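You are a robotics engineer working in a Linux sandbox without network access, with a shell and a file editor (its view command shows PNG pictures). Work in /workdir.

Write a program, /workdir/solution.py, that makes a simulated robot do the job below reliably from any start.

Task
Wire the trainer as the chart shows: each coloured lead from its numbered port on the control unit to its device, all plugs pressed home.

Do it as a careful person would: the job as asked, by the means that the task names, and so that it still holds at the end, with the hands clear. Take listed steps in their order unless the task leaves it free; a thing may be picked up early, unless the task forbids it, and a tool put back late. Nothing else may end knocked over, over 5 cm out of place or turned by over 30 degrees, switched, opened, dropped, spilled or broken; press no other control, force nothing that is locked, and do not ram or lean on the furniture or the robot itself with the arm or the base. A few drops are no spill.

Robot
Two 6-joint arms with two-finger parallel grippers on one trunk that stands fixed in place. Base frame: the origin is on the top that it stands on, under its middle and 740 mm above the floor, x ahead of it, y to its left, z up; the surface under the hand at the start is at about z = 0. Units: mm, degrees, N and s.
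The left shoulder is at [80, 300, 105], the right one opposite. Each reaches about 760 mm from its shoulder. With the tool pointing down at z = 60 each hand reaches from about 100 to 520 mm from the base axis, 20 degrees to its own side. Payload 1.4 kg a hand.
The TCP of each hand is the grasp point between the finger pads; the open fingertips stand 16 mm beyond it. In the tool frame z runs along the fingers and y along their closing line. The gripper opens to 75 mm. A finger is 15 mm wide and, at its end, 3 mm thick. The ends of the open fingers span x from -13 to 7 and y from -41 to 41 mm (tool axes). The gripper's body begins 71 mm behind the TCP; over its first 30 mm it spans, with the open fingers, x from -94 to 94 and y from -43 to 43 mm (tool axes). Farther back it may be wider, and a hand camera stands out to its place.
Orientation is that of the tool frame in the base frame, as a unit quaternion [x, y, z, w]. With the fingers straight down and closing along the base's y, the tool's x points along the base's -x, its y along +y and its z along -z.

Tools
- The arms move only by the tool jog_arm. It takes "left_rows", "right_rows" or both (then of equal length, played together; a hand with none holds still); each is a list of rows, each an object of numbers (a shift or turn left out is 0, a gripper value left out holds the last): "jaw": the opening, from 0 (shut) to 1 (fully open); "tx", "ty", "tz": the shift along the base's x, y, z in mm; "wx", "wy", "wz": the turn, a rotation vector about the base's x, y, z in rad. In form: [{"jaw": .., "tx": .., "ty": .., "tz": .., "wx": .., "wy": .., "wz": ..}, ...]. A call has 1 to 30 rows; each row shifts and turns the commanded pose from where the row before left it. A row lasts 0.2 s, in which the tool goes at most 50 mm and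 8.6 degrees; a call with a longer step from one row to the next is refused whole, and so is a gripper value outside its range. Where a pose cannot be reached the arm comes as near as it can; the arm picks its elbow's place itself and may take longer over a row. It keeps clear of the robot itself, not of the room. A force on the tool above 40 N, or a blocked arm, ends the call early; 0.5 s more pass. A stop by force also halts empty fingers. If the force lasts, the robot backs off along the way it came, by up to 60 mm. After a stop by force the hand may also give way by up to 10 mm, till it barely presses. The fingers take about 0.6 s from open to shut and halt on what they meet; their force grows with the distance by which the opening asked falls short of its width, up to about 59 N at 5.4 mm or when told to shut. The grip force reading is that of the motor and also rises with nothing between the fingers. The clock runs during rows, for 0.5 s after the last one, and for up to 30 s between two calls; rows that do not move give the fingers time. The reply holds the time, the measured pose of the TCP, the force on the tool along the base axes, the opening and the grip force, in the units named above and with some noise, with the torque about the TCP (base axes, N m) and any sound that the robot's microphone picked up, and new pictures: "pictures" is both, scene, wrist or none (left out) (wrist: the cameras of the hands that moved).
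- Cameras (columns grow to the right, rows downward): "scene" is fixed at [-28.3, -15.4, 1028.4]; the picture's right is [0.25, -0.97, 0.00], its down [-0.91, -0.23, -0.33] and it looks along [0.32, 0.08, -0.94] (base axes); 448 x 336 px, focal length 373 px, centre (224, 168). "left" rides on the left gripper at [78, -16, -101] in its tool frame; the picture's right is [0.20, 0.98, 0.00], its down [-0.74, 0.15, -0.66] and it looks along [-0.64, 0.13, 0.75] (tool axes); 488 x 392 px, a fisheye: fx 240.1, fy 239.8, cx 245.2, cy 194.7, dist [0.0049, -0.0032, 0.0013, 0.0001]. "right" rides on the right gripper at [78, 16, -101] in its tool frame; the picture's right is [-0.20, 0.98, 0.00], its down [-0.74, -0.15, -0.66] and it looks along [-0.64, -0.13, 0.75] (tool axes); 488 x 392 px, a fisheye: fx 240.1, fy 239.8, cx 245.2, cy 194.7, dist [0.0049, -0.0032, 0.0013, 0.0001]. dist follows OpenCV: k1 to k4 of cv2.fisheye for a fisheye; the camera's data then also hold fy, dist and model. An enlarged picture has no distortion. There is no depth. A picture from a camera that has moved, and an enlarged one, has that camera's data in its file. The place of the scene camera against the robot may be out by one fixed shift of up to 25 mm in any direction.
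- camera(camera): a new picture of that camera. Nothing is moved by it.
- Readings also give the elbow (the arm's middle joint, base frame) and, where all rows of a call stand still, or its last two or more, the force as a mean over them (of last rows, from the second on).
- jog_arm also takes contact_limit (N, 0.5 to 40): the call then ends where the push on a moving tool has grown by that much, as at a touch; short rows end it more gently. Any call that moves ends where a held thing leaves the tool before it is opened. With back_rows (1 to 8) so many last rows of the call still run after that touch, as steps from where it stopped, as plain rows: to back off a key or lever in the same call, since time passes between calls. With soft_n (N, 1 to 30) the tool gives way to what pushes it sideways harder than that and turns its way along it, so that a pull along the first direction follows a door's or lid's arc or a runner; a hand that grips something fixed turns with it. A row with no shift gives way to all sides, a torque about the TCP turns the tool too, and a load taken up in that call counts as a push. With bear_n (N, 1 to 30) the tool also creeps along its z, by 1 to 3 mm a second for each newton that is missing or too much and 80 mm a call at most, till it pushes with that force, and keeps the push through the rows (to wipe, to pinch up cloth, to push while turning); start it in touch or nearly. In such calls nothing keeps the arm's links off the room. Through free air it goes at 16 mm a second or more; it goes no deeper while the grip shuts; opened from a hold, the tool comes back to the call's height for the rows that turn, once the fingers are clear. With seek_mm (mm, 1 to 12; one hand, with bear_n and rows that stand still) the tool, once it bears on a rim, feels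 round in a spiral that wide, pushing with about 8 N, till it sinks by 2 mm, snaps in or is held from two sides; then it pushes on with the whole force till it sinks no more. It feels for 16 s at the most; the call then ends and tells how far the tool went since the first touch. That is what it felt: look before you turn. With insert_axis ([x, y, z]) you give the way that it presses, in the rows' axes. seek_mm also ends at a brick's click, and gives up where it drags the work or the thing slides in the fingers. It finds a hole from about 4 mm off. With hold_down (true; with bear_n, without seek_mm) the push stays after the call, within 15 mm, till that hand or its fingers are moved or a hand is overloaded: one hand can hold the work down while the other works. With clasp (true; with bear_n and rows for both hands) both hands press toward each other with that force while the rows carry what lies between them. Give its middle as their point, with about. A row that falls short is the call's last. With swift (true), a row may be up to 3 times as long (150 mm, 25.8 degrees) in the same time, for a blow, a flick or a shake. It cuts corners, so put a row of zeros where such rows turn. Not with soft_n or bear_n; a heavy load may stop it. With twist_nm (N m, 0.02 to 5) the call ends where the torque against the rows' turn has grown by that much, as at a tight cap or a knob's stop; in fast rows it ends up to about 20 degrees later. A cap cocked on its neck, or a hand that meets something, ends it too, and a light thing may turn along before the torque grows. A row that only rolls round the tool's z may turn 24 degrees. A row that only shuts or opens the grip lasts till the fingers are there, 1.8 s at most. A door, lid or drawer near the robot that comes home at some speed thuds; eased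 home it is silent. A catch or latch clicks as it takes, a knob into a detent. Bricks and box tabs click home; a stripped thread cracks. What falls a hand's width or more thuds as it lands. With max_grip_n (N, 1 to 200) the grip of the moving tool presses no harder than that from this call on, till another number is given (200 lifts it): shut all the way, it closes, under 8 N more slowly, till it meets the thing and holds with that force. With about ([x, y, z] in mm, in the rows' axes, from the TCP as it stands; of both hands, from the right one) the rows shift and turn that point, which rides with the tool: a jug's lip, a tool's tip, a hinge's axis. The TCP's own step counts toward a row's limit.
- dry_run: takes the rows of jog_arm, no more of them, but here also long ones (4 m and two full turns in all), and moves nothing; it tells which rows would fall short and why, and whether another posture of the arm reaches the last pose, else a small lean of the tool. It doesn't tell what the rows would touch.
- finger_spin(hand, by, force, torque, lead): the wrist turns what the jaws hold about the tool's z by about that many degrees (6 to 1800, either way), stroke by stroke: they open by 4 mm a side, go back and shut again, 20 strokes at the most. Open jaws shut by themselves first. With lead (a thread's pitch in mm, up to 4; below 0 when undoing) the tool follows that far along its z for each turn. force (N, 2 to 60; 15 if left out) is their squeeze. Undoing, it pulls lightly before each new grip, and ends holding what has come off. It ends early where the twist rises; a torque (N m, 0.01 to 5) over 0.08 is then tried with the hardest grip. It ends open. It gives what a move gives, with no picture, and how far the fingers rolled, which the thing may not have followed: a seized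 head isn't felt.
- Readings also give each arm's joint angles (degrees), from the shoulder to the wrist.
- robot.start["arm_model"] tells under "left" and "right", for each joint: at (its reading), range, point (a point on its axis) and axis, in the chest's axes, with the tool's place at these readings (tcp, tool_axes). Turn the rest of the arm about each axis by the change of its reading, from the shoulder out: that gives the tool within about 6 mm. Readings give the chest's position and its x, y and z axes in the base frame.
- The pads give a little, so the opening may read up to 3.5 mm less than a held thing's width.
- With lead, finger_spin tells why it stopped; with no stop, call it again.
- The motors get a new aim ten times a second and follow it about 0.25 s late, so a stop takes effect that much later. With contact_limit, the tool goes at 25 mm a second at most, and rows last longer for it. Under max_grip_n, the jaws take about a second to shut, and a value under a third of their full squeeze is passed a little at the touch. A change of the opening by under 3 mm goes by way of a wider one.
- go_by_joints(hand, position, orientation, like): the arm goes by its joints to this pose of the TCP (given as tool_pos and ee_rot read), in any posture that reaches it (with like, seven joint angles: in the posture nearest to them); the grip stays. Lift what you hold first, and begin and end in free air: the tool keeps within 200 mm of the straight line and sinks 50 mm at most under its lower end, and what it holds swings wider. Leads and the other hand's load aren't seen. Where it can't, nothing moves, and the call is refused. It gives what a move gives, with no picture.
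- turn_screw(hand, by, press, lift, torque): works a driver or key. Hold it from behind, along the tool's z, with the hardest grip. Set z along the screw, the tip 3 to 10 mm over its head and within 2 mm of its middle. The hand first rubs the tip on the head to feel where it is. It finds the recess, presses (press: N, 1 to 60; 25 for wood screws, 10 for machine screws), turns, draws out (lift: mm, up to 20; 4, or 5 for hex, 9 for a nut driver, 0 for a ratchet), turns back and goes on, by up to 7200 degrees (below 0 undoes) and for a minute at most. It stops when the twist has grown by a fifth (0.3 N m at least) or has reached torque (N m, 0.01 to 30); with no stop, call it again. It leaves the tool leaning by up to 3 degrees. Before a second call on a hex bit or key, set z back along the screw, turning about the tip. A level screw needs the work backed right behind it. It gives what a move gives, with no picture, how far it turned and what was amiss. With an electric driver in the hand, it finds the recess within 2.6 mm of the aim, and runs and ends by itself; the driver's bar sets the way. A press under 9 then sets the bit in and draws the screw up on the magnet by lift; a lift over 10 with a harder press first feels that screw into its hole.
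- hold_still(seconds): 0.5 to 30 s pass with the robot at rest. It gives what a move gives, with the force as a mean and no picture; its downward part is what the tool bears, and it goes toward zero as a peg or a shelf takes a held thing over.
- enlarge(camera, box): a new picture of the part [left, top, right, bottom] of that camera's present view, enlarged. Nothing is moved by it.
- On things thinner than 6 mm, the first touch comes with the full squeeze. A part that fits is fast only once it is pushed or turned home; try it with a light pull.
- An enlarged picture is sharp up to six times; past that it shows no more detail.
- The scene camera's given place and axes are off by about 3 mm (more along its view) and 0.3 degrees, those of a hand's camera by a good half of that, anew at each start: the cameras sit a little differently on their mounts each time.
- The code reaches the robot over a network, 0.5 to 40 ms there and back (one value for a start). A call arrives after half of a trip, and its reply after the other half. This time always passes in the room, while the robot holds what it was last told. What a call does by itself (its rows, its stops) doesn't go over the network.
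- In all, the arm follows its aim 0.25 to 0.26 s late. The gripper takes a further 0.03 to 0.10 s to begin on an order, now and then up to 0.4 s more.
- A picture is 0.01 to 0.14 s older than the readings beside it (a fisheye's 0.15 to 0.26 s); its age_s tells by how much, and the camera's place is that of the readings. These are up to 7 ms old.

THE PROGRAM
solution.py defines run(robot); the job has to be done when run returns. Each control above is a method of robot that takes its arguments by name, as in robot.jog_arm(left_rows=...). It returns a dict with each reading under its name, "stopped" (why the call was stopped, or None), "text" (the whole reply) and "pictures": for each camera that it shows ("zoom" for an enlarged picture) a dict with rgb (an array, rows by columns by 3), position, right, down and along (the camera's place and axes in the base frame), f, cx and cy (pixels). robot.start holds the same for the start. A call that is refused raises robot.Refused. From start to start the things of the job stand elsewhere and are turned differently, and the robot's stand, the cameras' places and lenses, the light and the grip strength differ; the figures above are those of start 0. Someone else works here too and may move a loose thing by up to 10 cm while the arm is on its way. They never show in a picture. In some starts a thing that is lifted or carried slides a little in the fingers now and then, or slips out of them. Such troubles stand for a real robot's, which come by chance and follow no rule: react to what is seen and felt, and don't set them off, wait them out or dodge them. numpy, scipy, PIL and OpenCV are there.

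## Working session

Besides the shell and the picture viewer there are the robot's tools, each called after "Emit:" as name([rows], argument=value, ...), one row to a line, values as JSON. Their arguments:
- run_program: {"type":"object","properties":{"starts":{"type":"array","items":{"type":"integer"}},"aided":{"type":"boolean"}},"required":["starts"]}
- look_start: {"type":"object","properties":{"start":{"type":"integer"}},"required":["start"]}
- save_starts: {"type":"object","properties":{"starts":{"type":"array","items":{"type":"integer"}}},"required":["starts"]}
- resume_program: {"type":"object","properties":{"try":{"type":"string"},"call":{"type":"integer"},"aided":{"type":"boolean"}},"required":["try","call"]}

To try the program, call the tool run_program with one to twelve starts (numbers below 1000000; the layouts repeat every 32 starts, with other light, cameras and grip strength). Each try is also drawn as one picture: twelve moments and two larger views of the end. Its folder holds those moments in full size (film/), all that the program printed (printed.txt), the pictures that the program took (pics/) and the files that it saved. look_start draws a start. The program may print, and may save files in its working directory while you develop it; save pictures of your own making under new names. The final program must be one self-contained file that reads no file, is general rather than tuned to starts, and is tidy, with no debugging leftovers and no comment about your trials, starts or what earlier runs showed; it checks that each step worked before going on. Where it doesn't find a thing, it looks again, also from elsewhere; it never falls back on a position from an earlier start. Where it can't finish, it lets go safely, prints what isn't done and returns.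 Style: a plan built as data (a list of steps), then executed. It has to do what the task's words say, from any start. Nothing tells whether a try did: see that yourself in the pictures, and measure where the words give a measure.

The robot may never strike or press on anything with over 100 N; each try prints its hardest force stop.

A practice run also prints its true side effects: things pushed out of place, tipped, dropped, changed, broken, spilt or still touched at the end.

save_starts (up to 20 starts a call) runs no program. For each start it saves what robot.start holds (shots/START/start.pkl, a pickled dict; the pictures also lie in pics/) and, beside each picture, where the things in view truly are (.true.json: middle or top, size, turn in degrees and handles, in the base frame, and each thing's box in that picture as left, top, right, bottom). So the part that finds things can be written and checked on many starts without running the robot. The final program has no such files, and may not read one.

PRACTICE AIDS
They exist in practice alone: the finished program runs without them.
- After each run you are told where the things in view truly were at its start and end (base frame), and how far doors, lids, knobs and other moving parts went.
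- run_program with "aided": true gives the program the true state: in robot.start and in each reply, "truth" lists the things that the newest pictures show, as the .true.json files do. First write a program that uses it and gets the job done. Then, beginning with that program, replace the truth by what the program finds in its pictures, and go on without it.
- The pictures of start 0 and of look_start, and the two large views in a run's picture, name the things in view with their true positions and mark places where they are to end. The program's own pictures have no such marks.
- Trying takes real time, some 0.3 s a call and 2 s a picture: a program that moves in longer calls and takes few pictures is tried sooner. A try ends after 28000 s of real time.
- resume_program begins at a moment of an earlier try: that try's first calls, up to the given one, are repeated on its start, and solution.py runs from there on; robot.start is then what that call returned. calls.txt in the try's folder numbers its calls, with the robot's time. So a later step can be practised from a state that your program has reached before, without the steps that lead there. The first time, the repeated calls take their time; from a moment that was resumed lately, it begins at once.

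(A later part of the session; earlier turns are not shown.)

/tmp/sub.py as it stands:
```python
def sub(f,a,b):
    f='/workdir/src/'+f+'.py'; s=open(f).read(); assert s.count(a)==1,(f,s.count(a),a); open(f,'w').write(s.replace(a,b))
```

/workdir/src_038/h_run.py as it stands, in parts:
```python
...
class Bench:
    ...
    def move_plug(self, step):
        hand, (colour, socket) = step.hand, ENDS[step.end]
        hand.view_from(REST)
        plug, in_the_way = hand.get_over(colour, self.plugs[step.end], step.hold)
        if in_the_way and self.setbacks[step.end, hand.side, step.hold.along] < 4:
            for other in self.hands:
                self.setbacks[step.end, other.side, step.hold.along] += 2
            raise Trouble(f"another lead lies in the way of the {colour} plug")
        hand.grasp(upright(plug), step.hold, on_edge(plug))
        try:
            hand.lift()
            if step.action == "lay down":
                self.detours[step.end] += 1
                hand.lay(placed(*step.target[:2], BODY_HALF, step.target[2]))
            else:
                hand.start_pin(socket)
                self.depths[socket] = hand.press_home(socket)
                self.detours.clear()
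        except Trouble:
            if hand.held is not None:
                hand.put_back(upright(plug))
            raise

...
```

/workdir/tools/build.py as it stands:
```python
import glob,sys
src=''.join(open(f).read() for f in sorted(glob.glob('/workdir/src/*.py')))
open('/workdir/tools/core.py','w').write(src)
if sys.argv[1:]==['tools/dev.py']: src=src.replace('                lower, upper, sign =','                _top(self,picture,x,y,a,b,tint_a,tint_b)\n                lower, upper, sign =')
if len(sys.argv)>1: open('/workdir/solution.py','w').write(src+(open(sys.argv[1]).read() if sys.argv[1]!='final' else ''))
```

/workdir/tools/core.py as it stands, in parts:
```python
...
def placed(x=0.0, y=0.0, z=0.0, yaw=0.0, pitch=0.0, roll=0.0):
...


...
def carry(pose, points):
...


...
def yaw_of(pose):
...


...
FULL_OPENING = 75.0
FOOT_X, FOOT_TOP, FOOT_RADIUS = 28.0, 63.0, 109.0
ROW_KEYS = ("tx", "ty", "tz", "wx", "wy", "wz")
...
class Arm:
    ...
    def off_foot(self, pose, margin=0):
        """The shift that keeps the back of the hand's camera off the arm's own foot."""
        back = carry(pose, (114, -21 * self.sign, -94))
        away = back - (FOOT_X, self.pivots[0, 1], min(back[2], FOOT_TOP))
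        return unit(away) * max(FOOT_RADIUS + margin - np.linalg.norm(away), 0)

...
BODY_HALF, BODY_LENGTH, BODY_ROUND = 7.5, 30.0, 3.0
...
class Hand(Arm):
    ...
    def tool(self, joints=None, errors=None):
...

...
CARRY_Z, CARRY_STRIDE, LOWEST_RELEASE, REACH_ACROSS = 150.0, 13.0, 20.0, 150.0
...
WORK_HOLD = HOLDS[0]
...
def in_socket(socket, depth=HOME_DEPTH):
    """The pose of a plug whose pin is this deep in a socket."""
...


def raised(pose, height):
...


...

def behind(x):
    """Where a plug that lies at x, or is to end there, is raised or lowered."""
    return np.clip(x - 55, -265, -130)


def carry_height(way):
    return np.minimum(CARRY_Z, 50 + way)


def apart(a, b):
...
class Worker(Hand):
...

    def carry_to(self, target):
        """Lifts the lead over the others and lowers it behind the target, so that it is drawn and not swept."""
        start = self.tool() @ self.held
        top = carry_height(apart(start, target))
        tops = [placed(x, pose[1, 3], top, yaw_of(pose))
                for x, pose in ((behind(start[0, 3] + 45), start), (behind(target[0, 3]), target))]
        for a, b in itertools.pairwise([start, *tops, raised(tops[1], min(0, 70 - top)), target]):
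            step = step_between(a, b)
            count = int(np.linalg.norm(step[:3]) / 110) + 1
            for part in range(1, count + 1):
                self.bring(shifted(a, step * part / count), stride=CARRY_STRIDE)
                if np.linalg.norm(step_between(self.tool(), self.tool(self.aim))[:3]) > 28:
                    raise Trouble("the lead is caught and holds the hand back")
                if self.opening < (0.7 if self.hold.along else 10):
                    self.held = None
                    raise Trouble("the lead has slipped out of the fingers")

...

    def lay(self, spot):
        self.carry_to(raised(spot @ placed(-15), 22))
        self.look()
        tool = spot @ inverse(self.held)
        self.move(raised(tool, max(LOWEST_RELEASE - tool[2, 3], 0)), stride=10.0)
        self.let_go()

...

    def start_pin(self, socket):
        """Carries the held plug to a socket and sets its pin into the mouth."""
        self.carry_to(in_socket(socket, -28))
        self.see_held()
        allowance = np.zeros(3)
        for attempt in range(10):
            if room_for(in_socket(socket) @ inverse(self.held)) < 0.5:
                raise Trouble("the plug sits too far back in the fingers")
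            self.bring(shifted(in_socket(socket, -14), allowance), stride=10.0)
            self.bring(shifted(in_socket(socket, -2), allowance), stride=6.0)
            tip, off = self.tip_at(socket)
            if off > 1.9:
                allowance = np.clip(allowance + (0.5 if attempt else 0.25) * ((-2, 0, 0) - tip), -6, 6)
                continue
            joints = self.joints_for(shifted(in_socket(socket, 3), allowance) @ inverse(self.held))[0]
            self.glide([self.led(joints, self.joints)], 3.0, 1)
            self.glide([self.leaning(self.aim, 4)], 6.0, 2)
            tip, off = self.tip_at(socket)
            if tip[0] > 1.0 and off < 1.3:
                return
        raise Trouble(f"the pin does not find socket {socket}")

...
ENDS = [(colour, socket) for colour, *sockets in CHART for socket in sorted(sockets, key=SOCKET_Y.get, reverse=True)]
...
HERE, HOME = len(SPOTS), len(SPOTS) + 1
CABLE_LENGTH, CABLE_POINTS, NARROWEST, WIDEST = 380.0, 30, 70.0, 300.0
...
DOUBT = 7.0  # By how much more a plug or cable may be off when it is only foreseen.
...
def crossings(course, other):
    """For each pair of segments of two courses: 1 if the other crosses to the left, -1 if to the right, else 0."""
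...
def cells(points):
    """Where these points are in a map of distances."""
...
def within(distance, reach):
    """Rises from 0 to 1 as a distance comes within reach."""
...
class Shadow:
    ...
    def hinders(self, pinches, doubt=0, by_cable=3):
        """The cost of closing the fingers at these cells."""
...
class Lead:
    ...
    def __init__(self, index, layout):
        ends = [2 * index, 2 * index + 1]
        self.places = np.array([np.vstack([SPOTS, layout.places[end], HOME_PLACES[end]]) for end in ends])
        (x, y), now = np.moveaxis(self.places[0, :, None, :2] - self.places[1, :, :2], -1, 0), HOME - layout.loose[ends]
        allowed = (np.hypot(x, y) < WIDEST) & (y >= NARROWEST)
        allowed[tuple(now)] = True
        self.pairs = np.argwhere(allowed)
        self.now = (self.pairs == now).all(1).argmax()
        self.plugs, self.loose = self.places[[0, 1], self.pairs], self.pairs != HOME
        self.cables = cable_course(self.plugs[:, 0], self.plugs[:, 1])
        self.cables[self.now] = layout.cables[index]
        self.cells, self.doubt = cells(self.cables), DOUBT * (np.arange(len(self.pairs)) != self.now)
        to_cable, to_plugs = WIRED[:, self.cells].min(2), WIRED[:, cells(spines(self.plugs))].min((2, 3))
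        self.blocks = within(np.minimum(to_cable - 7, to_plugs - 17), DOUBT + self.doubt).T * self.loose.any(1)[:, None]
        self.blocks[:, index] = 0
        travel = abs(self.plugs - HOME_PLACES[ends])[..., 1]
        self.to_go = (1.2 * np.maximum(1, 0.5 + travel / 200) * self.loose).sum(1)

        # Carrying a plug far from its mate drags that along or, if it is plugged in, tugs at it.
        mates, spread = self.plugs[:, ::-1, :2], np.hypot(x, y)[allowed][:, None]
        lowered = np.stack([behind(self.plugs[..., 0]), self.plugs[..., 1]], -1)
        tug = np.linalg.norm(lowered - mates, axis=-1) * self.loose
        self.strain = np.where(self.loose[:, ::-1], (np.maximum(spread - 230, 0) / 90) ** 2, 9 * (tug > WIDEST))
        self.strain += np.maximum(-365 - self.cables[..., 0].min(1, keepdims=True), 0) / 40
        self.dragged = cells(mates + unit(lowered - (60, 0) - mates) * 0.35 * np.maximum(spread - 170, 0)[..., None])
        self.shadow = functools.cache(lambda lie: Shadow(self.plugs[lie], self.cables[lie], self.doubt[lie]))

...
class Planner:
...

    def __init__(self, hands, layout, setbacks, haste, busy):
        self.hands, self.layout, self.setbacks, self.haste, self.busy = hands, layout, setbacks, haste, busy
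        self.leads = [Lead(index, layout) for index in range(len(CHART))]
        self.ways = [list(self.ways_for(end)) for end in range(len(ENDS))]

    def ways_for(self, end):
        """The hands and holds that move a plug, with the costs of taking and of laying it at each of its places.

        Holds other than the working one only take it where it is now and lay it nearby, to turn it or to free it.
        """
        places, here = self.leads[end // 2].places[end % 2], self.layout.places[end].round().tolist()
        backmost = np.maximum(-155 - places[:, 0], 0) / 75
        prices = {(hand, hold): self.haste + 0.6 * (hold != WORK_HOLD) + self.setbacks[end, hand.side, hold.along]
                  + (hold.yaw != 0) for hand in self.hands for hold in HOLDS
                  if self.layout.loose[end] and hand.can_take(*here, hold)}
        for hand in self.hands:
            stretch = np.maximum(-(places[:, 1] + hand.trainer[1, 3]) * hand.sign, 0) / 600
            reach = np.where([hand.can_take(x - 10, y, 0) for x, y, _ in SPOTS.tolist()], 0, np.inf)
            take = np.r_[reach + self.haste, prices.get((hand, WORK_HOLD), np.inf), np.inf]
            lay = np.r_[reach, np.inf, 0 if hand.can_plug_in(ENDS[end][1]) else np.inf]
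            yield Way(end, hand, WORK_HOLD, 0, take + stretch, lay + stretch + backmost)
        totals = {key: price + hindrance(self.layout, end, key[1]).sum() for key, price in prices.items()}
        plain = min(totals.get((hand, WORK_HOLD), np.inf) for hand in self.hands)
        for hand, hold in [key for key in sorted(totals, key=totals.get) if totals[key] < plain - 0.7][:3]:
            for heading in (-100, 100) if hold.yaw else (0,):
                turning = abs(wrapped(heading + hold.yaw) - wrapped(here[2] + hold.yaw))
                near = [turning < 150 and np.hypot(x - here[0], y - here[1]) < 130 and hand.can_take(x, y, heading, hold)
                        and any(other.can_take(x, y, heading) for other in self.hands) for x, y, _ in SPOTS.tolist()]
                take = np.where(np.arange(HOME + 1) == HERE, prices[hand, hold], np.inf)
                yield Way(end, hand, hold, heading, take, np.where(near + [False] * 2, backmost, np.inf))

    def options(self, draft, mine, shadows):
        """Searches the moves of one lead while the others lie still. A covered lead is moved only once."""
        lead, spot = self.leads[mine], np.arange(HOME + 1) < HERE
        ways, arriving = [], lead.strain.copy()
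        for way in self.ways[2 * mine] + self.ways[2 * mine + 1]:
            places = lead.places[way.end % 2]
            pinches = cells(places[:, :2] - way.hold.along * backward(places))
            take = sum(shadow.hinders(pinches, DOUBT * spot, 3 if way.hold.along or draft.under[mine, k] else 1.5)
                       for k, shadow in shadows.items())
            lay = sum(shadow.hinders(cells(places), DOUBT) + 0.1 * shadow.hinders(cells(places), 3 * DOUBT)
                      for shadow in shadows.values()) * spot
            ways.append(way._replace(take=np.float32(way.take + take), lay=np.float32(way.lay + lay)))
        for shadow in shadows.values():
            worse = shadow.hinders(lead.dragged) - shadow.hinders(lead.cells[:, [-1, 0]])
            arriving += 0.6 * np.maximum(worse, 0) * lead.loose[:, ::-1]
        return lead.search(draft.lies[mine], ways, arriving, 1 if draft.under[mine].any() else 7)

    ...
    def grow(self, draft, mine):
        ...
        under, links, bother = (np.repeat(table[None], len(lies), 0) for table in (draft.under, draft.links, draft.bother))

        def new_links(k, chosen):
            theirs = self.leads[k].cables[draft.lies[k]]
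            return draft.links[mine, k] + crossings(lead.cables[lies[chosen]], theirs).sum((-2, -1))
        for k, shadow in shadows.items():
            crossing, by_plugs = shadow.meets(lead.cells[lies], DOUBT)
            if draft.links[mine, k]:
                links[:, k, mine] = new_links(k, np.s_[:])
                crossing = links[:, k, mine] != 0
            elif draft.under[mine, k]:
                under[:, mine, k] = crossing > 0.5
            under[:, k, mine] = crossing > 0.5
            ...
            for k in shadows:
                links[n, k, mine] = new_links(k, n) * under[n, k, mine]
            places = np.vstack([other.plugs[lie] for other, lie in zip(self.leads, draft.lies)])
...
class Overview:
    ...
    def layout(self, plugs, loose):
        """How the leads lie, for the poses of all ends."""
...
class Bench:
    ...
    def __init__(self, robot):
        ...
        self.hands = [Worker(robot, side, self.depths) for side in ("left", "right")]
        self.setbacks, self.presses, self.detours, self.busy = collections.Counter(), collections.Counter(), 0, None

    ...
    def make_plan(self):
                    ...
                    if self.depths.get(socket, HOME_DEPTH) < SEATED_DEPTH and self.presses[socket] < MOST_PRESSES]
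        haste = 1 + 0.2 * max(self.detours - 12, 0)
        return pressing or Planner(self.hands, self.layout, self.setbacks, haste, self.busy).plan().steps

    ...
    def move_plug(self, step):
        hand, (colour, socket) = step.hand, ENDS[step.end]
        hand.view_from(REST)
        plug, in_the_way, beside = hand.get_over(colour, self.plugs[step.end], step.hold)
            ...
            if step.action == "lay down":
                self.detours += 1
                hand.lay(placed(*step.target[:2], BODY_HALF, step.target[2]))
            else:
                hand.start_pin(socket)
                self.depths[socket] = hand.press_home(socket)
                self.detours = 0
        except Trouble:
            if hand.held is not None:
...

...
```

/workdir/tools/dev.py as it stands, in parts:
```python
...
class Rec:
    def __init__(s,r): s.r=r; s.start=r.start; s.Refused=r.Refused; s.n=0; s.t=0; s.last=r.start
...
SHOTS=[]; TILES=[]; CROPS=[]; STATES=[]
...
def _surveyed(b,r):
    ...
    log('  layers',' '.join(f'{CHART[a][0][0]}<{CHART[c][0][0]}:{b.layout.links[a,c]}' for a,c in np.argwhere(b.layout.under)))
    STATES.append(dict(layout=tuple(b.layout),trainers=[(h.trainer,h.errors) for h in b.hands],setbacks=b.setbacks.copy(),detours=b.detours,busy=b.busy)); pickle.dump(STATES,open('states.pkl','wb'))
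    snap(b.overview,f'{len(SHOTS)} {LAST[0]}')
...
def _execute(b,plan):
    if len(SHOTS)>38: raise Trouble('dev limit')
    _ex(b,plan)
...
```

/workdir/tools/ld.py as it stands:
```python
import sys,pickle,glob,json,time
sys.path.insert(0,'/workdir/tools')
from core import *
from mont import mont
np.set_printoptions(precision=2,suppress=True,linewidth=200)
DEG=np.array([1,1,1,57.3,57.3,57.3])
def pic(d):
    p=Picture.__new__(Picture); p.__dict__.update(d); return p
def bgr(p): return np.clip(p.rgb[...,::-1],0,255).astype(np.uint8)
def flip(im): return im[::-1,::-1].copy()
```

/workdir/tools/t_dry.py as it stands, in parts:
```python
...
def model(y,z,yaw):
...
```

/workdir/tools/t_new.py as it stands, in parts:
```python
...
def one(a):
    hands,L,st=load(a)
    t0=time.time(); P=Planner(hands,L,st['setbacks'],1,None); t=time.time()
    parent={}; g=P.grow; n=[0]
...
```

```bash
cd /workdir && python3 - <<'E'
import sys; sys.path.insert(0,'/tmp')
from sub import sub
sub('c_arm','FOOT_X, FOOT_TOP, FOOT_RADIUS = 28.0, 63.0, 109.0','FOOT_X, FOOT_YS, TRUNK_X, FOOT_TOP, FOOT_RADIUS = 23.0, (275.0, 325.0), -57.0, 63.0, 109.0')
sub('c_arm','''        """The shift that keeps the back of the hand's camera off the arm's own foot."""
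        back = carry(pose, (114, -21 * self.sign, -94))
        away = back - (FOOT_X, self.pivots[0, 1], min(back[2], FOOT_TOP))
''','''        """The shift that keeps the back of the hand's camera off the arms' feet and the trunk."""
        _, y, z = back = carry(pose, (114, -21 * self.sign, -94))
        cores = (FOOT_X, np.sign(y) * np.clip(abs(y), *FOOT_YS)), (TRUNK_X, 0)
        away = min((back - (*core, min(z, FOOT_TOP)) for core in cores), key=np.linalg.norm)
''')
sub('f_work','''def behind(x):
    """Where a plug that lies at x, or is to end there, is raised or lowered."""
    return np.clip(x - 55, -265, -130)


def carry_height(way):
    return np.minimum(CARRY_Z, 50 + way)
''','''def behind(x, by=55):
    """Where a plug that lies at x, or is to end there, is raised or lowered."""
    return np.clip(x - by, -265, -130)
''')
sub('f_work','''    def carry_to(self, target):
        """Lifts the lead over the others and lowers it behind the target, so that it is drawn and not swept."""
        start = self.tool() @ self.held
        top = carry_height(apart(start, target))
        tops = [placed(x, pose[1, 3], top, yaw_of(pose))
                for x, pose in ((behind(start[0, 3] + 45), start), (behind(target[0, 3]), target))]
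''','''    def carry_to(self, target, covered):
        """Lifts the lead over the others and lowers it behind the target, so that it is drawn and not swept.

        A lead that another covers goes low and straight, so that it does not lift that one.
        """
        start = self.tool() @ self.held
        top = min(CARRY_Z, 35 + apart(start, target) / 4 if covered else 50 + apart(start, target))
        tops = [placed(behind(pose[0, 3], by), pose[1, 3], top, yaw_of(pose))
                for pose, by in ((start, 10), (target, 5 if covered else 55))]
''')
sub('f_work','''    def lay(self, spot):
        self.carry_to(raised(spot @ placed(-15), 22))''','''    def lay(self, spot, covered):
        self.carry_to(raised(spot @ placed(-15), 22), covered)''')
sub('f_work','''    def start_pin(self, socket):''','''    def start_pin(self, socket, covered):''')
sub('f_work','self.carry_to(in_socket(socket, -28))','self.carry_to(in_socket(socket, -28), covered)')
sub('h_run','''                self.detours += 1
                hand.lay(placed(*step.target[:2], BODY_HALF, step.target[2]))''','''                self.detours += [(step.end, plug[:2, 3])]
                hand.lay(placed(*step.target[:2], BODY_HALF, step.target[2]), covered)''')
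sub('h_run','hand.start_pin(socket)','hand.start_pin(socket, covered)')
sub('h_run','self.detours = 0\n','self.detours.clear()\n')
sub('h_run','collections.Counter(), collections.Counter(), 0, None','collections.Counter(), collections.Counter(), [], None')
sub('h_run','''        hand, (colour, socket) = step.hand, ENDS[step.end]
''','''        hand, (colour, socket), covered = step.hand, ENDS[step.end], self.layout.under[step.end // 2].any()
''')
sub('h_run','''        haste = 1 + 0.2 * max(self.detours - 12, 0)
''','')
sub('h_run','self.setbacks, haste, self.busy','self.setbacks, self.detours, self.busy')

sub('g_plan','''    def __init__(self, hands, layout, setbacks, haste, busy):
        self.hands, self.layout, self.setbacks, self.haste, self.busy = hands, layout, setbacks, haste, busy
''','''    def __init__(self, hands, layout, setbacks, detours, busy):
        """`detours` are the ends laid down since one was plugged in, each with where it came from."""
        self.hands, self.layout, self.setbacks, self.detours, self.busy = hands, layout, setbacks, detours, busy
        self.haste = 1 + 0.2 * max(len(detours) - 12, 0)
''')
sub('g_plan','''        backmost = np.maximum(-155 - places[:, 0], 0) / 75
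''','''        unwelcome = np.maximum(-155 - places[:, 0], 0) / 75 + sum(
            within(np.linalg.norm(places[:, :2] - left, axis=1), 40) for its, left in self.detours if its == end)
''')
sub('g_plan','lay + stretch + backmost','lay + stretch + unwelcome')
sub('g_plan','[False] * 2, backmost,','[False] * 2, unwelcome,')
sub('g_plan','''        """Searches the moves of one lead while the others lie still. A covered lead is moved only once."""
        lead, spot = self.leads[mine], np.arange(HOME + 1) < HERE
''','''        """Searches the moves of one lead while the others lie still. A covered lead is moved only once.

        A plug is not laid where it was, nor far behind that, since its cable would curl.
        """
        lead, spot, covered = self.leads[mine], np.arange(HOME + 1) < HERE, draft.under[mine].any()
''')
sub('g_plan','''            lay = sum(shadow.hinders(cells(places), DOUBT) + 0.1 * shadow.hinders(cells(places), 3 * DOUBT)
                      for shadow in shadows.values()) * spot
            ways.append(way._replace(take=np.float32(way.take + take), lay=np.float32(way.lay + lay)))''','''            back, aside, _ = (lead.plugs[draft.lies[mine], way.end % 2] - places).T
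            lay = np.maximum(back - (0 if covered else 40 + 0.4 * abs(aside)), 0) / 40
            lay += 2 * within(np.hypot(back, aside), 40) * (way.hold == WORK_HOLD)
            lay += sum(shadow.hinders(cells(places), DOUBT) + 0.1 * shadow.hinders(cells(places), 3 * DOUBT)
                       for shadow in shadows.values())
            ways.append(way._replace(take=np.float32(way.take + take), lay=np.float32(way.lay + lay * spot)))''')
sub('g_plan','1 if draft.under[mine].any() else 7','1 if covered else 7')
sub('g_plan','''        self.cables[self.now] = layout.cables[index]
''','''        still = np.exp(-((self.plugs - self.plugs[self.now])[..., :2] ** 2).sum(2) / 120 ** 2)
        kept = still @ np.linspace((1, 0), (0, 1), CABLE_POINTS).T
        self.cables += kept[..., None] * (layout.cables[index] - self.cables[self.now])
''')
sub('g_plan','''
        def new_links(k, chosen):
            theirs = self.leads[k].cables[draft.lies[k]]
            return draft.links[mine, k] + crossings(lead.cables[lies[chosen]], theirs).sum((-2, -1))
''','''
        def signs(k, chosen):
            return crossings(lead.cables[lies[chosen]], self.leads[k].cables[draft.lies[k]]).sum(-1)
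''')
sub('g_plan','''                links[:, k, mine] = new_links(k, np.s_[:])
                crossing = links[:, k, mine] != 0
''','''                crossed = signs(k, np.s_[:])
                links[:, k, mine] = draft.links[mine, k] + crossed.sum(1)
                crossing = (links[:, k, mine] != 0) | (abs(crossed).sum(1) > abs(draft.links[mine, k]))
''')
sub('g_plan','links[n, k, mine] = new_links(k, n) * under[n, k, mine]','links[n, k, mine] = (draft.links[mine, k] + signs(k, n).sum()) * under[n, k, mine]')
d=open('tools/dev.py').read().replace("detours=b.detours,","detours=list(b.detours),"); open('tools/dev.py','w').write(d)
d=open('tools/t_new.py').read().replace("st['setbacks'],1,None","st['setbacks'],st['detours'] if isinstance(st['detours'],list) else [],st.get('busy')"); open('tools/t_new.py','w').write(d)
E
python3 tools/build.py tools/dev.py && cd tools && OMP_NUM_THREADS=1 python3 t_new.py 039_start4 039_start4:1 039_start4:14 039_start30:1 037_start1 037_start5 | cut -c1-130
```

```text
039_start4 n21 c31.9 t6+6 g166 L:br(-205,-20) R:gr(-130,-240) R:yr(-80,-380) R:yl(-130,-300) L:rl(-80,300) L:rr(-80,220) R:gl(-130
039_start4:1 n17 c27.0 t5+5 g149 R:gl(-205,-120) L:br(-205,0) L:rr(-80,-20) L:r1 R:rMO R:br(-80,-100) L:bl(-230,80) R:yl(-105,-40)
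039_start4:14 n13 c23.7 t5+1 g34 R:gr(-205,-160) R:yl(-105,-20) R:yr(-80,-100) L:yl(-130,120) R:y2 L:yBE R:g4 L:gCO L:br(-80,100) 
039_start30:1 n20 c27.1 t6+4 g117 R:gr(-80,-240) R:gl(-180,-160) L:bl(-130,380) L:br(-130,300) L:r1 R:rMO R:gl(-80,-20) R:gr(-80,-
037_start1 n18 c37.3 t4+7 g168 R:rr(-105,-100) R:rl(-130,0) L:gl(-80,160) R:gr(-155,80) R:rMO R:r1 L:gCO R:g4 R:yl(-205,-20) L:br(
037_start5 n23 c33.9 t6+8 g182 R:gr(-80,-280) R:yl(-80,-140) R:yr(-105,-220) R:yl(-205,20) R:yr(-230,-80) R:gr(-130,-320) R:gl(-18
```

View /workdir/view/a.png

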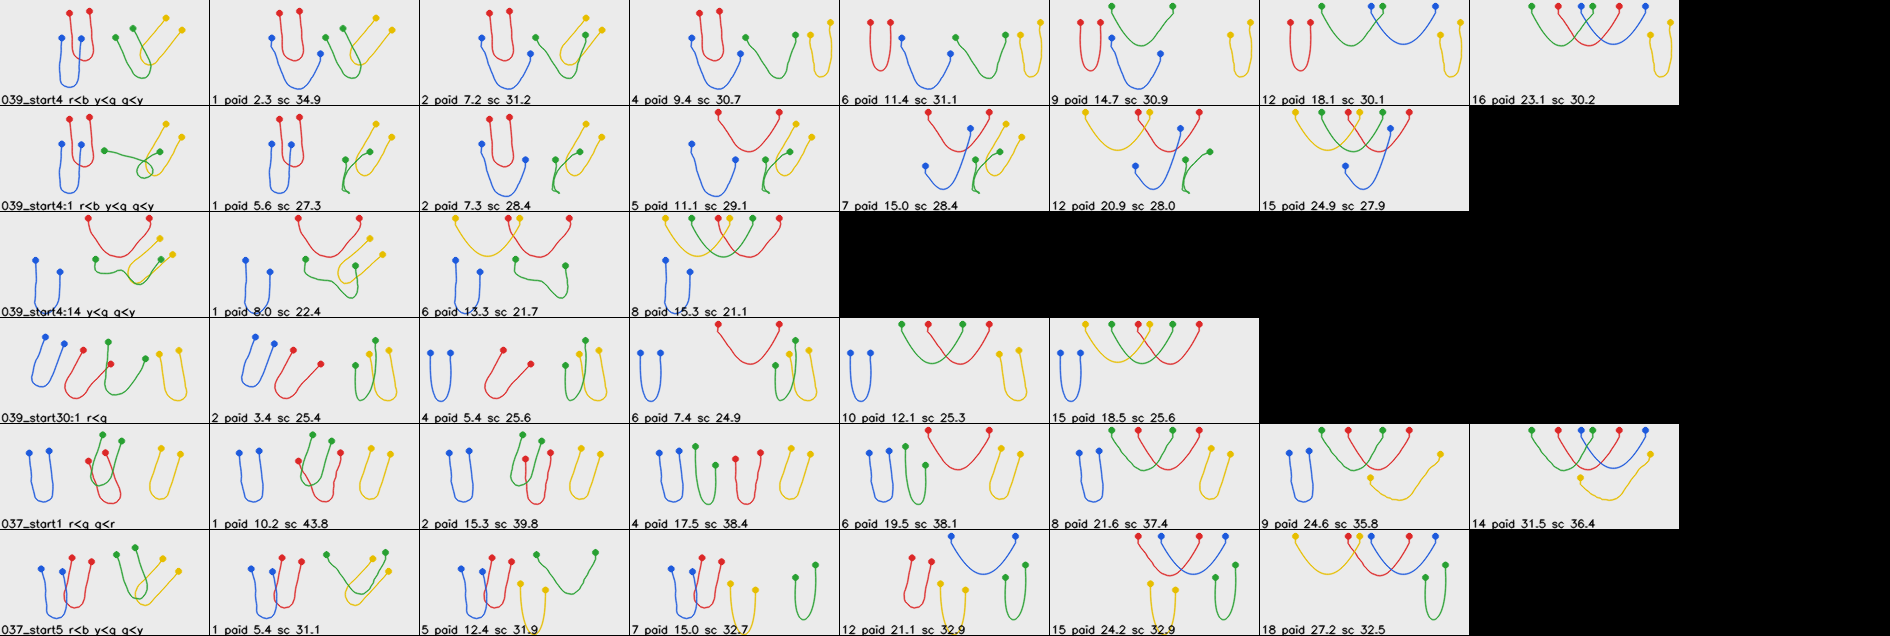

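```bash
cd /workdir && python3 - <<'E'
import sys; sys.path.insert(0,'/tmp')
from sub import sub
sub('g_plan','''        kept = still @ np.linspace((1, 0), (0, 1), CABLE_POINTS).T
        self.cables += kept[..., None] * (layout.cables[index] - self.cables[self.now])
''','''        kept = still @ np.linspace((1, 0), (0, 1), CABLE_POINTS).T * self.loose.any(1, keepdims=True)
        self.cables += kept[..., None] * (layout.cables[index] - self.cables[self.now])
        self.cables[self.now] = layout.cables[index]
''')
d=open('tools/dev.py').read().replace('len(SHOTS)>38','len(SHOTS)>34'); open('tools/dev.py','w').write(d)
E
python3 tools/build.py tools/dev.py && cp -r src src_041
cd tools && OMP_NUM_THREADS=1 python3 t_new.py 039_start12:9 | cut -c1-130
```

```text
039_start12:9 n9 c11.6 t4+0 g12 R:gl(-155,20) R:g4 L:gCO L:bl(-205,180) R:br(-155,-100) L:b3 R:bVA L:r1 R:rMO
```

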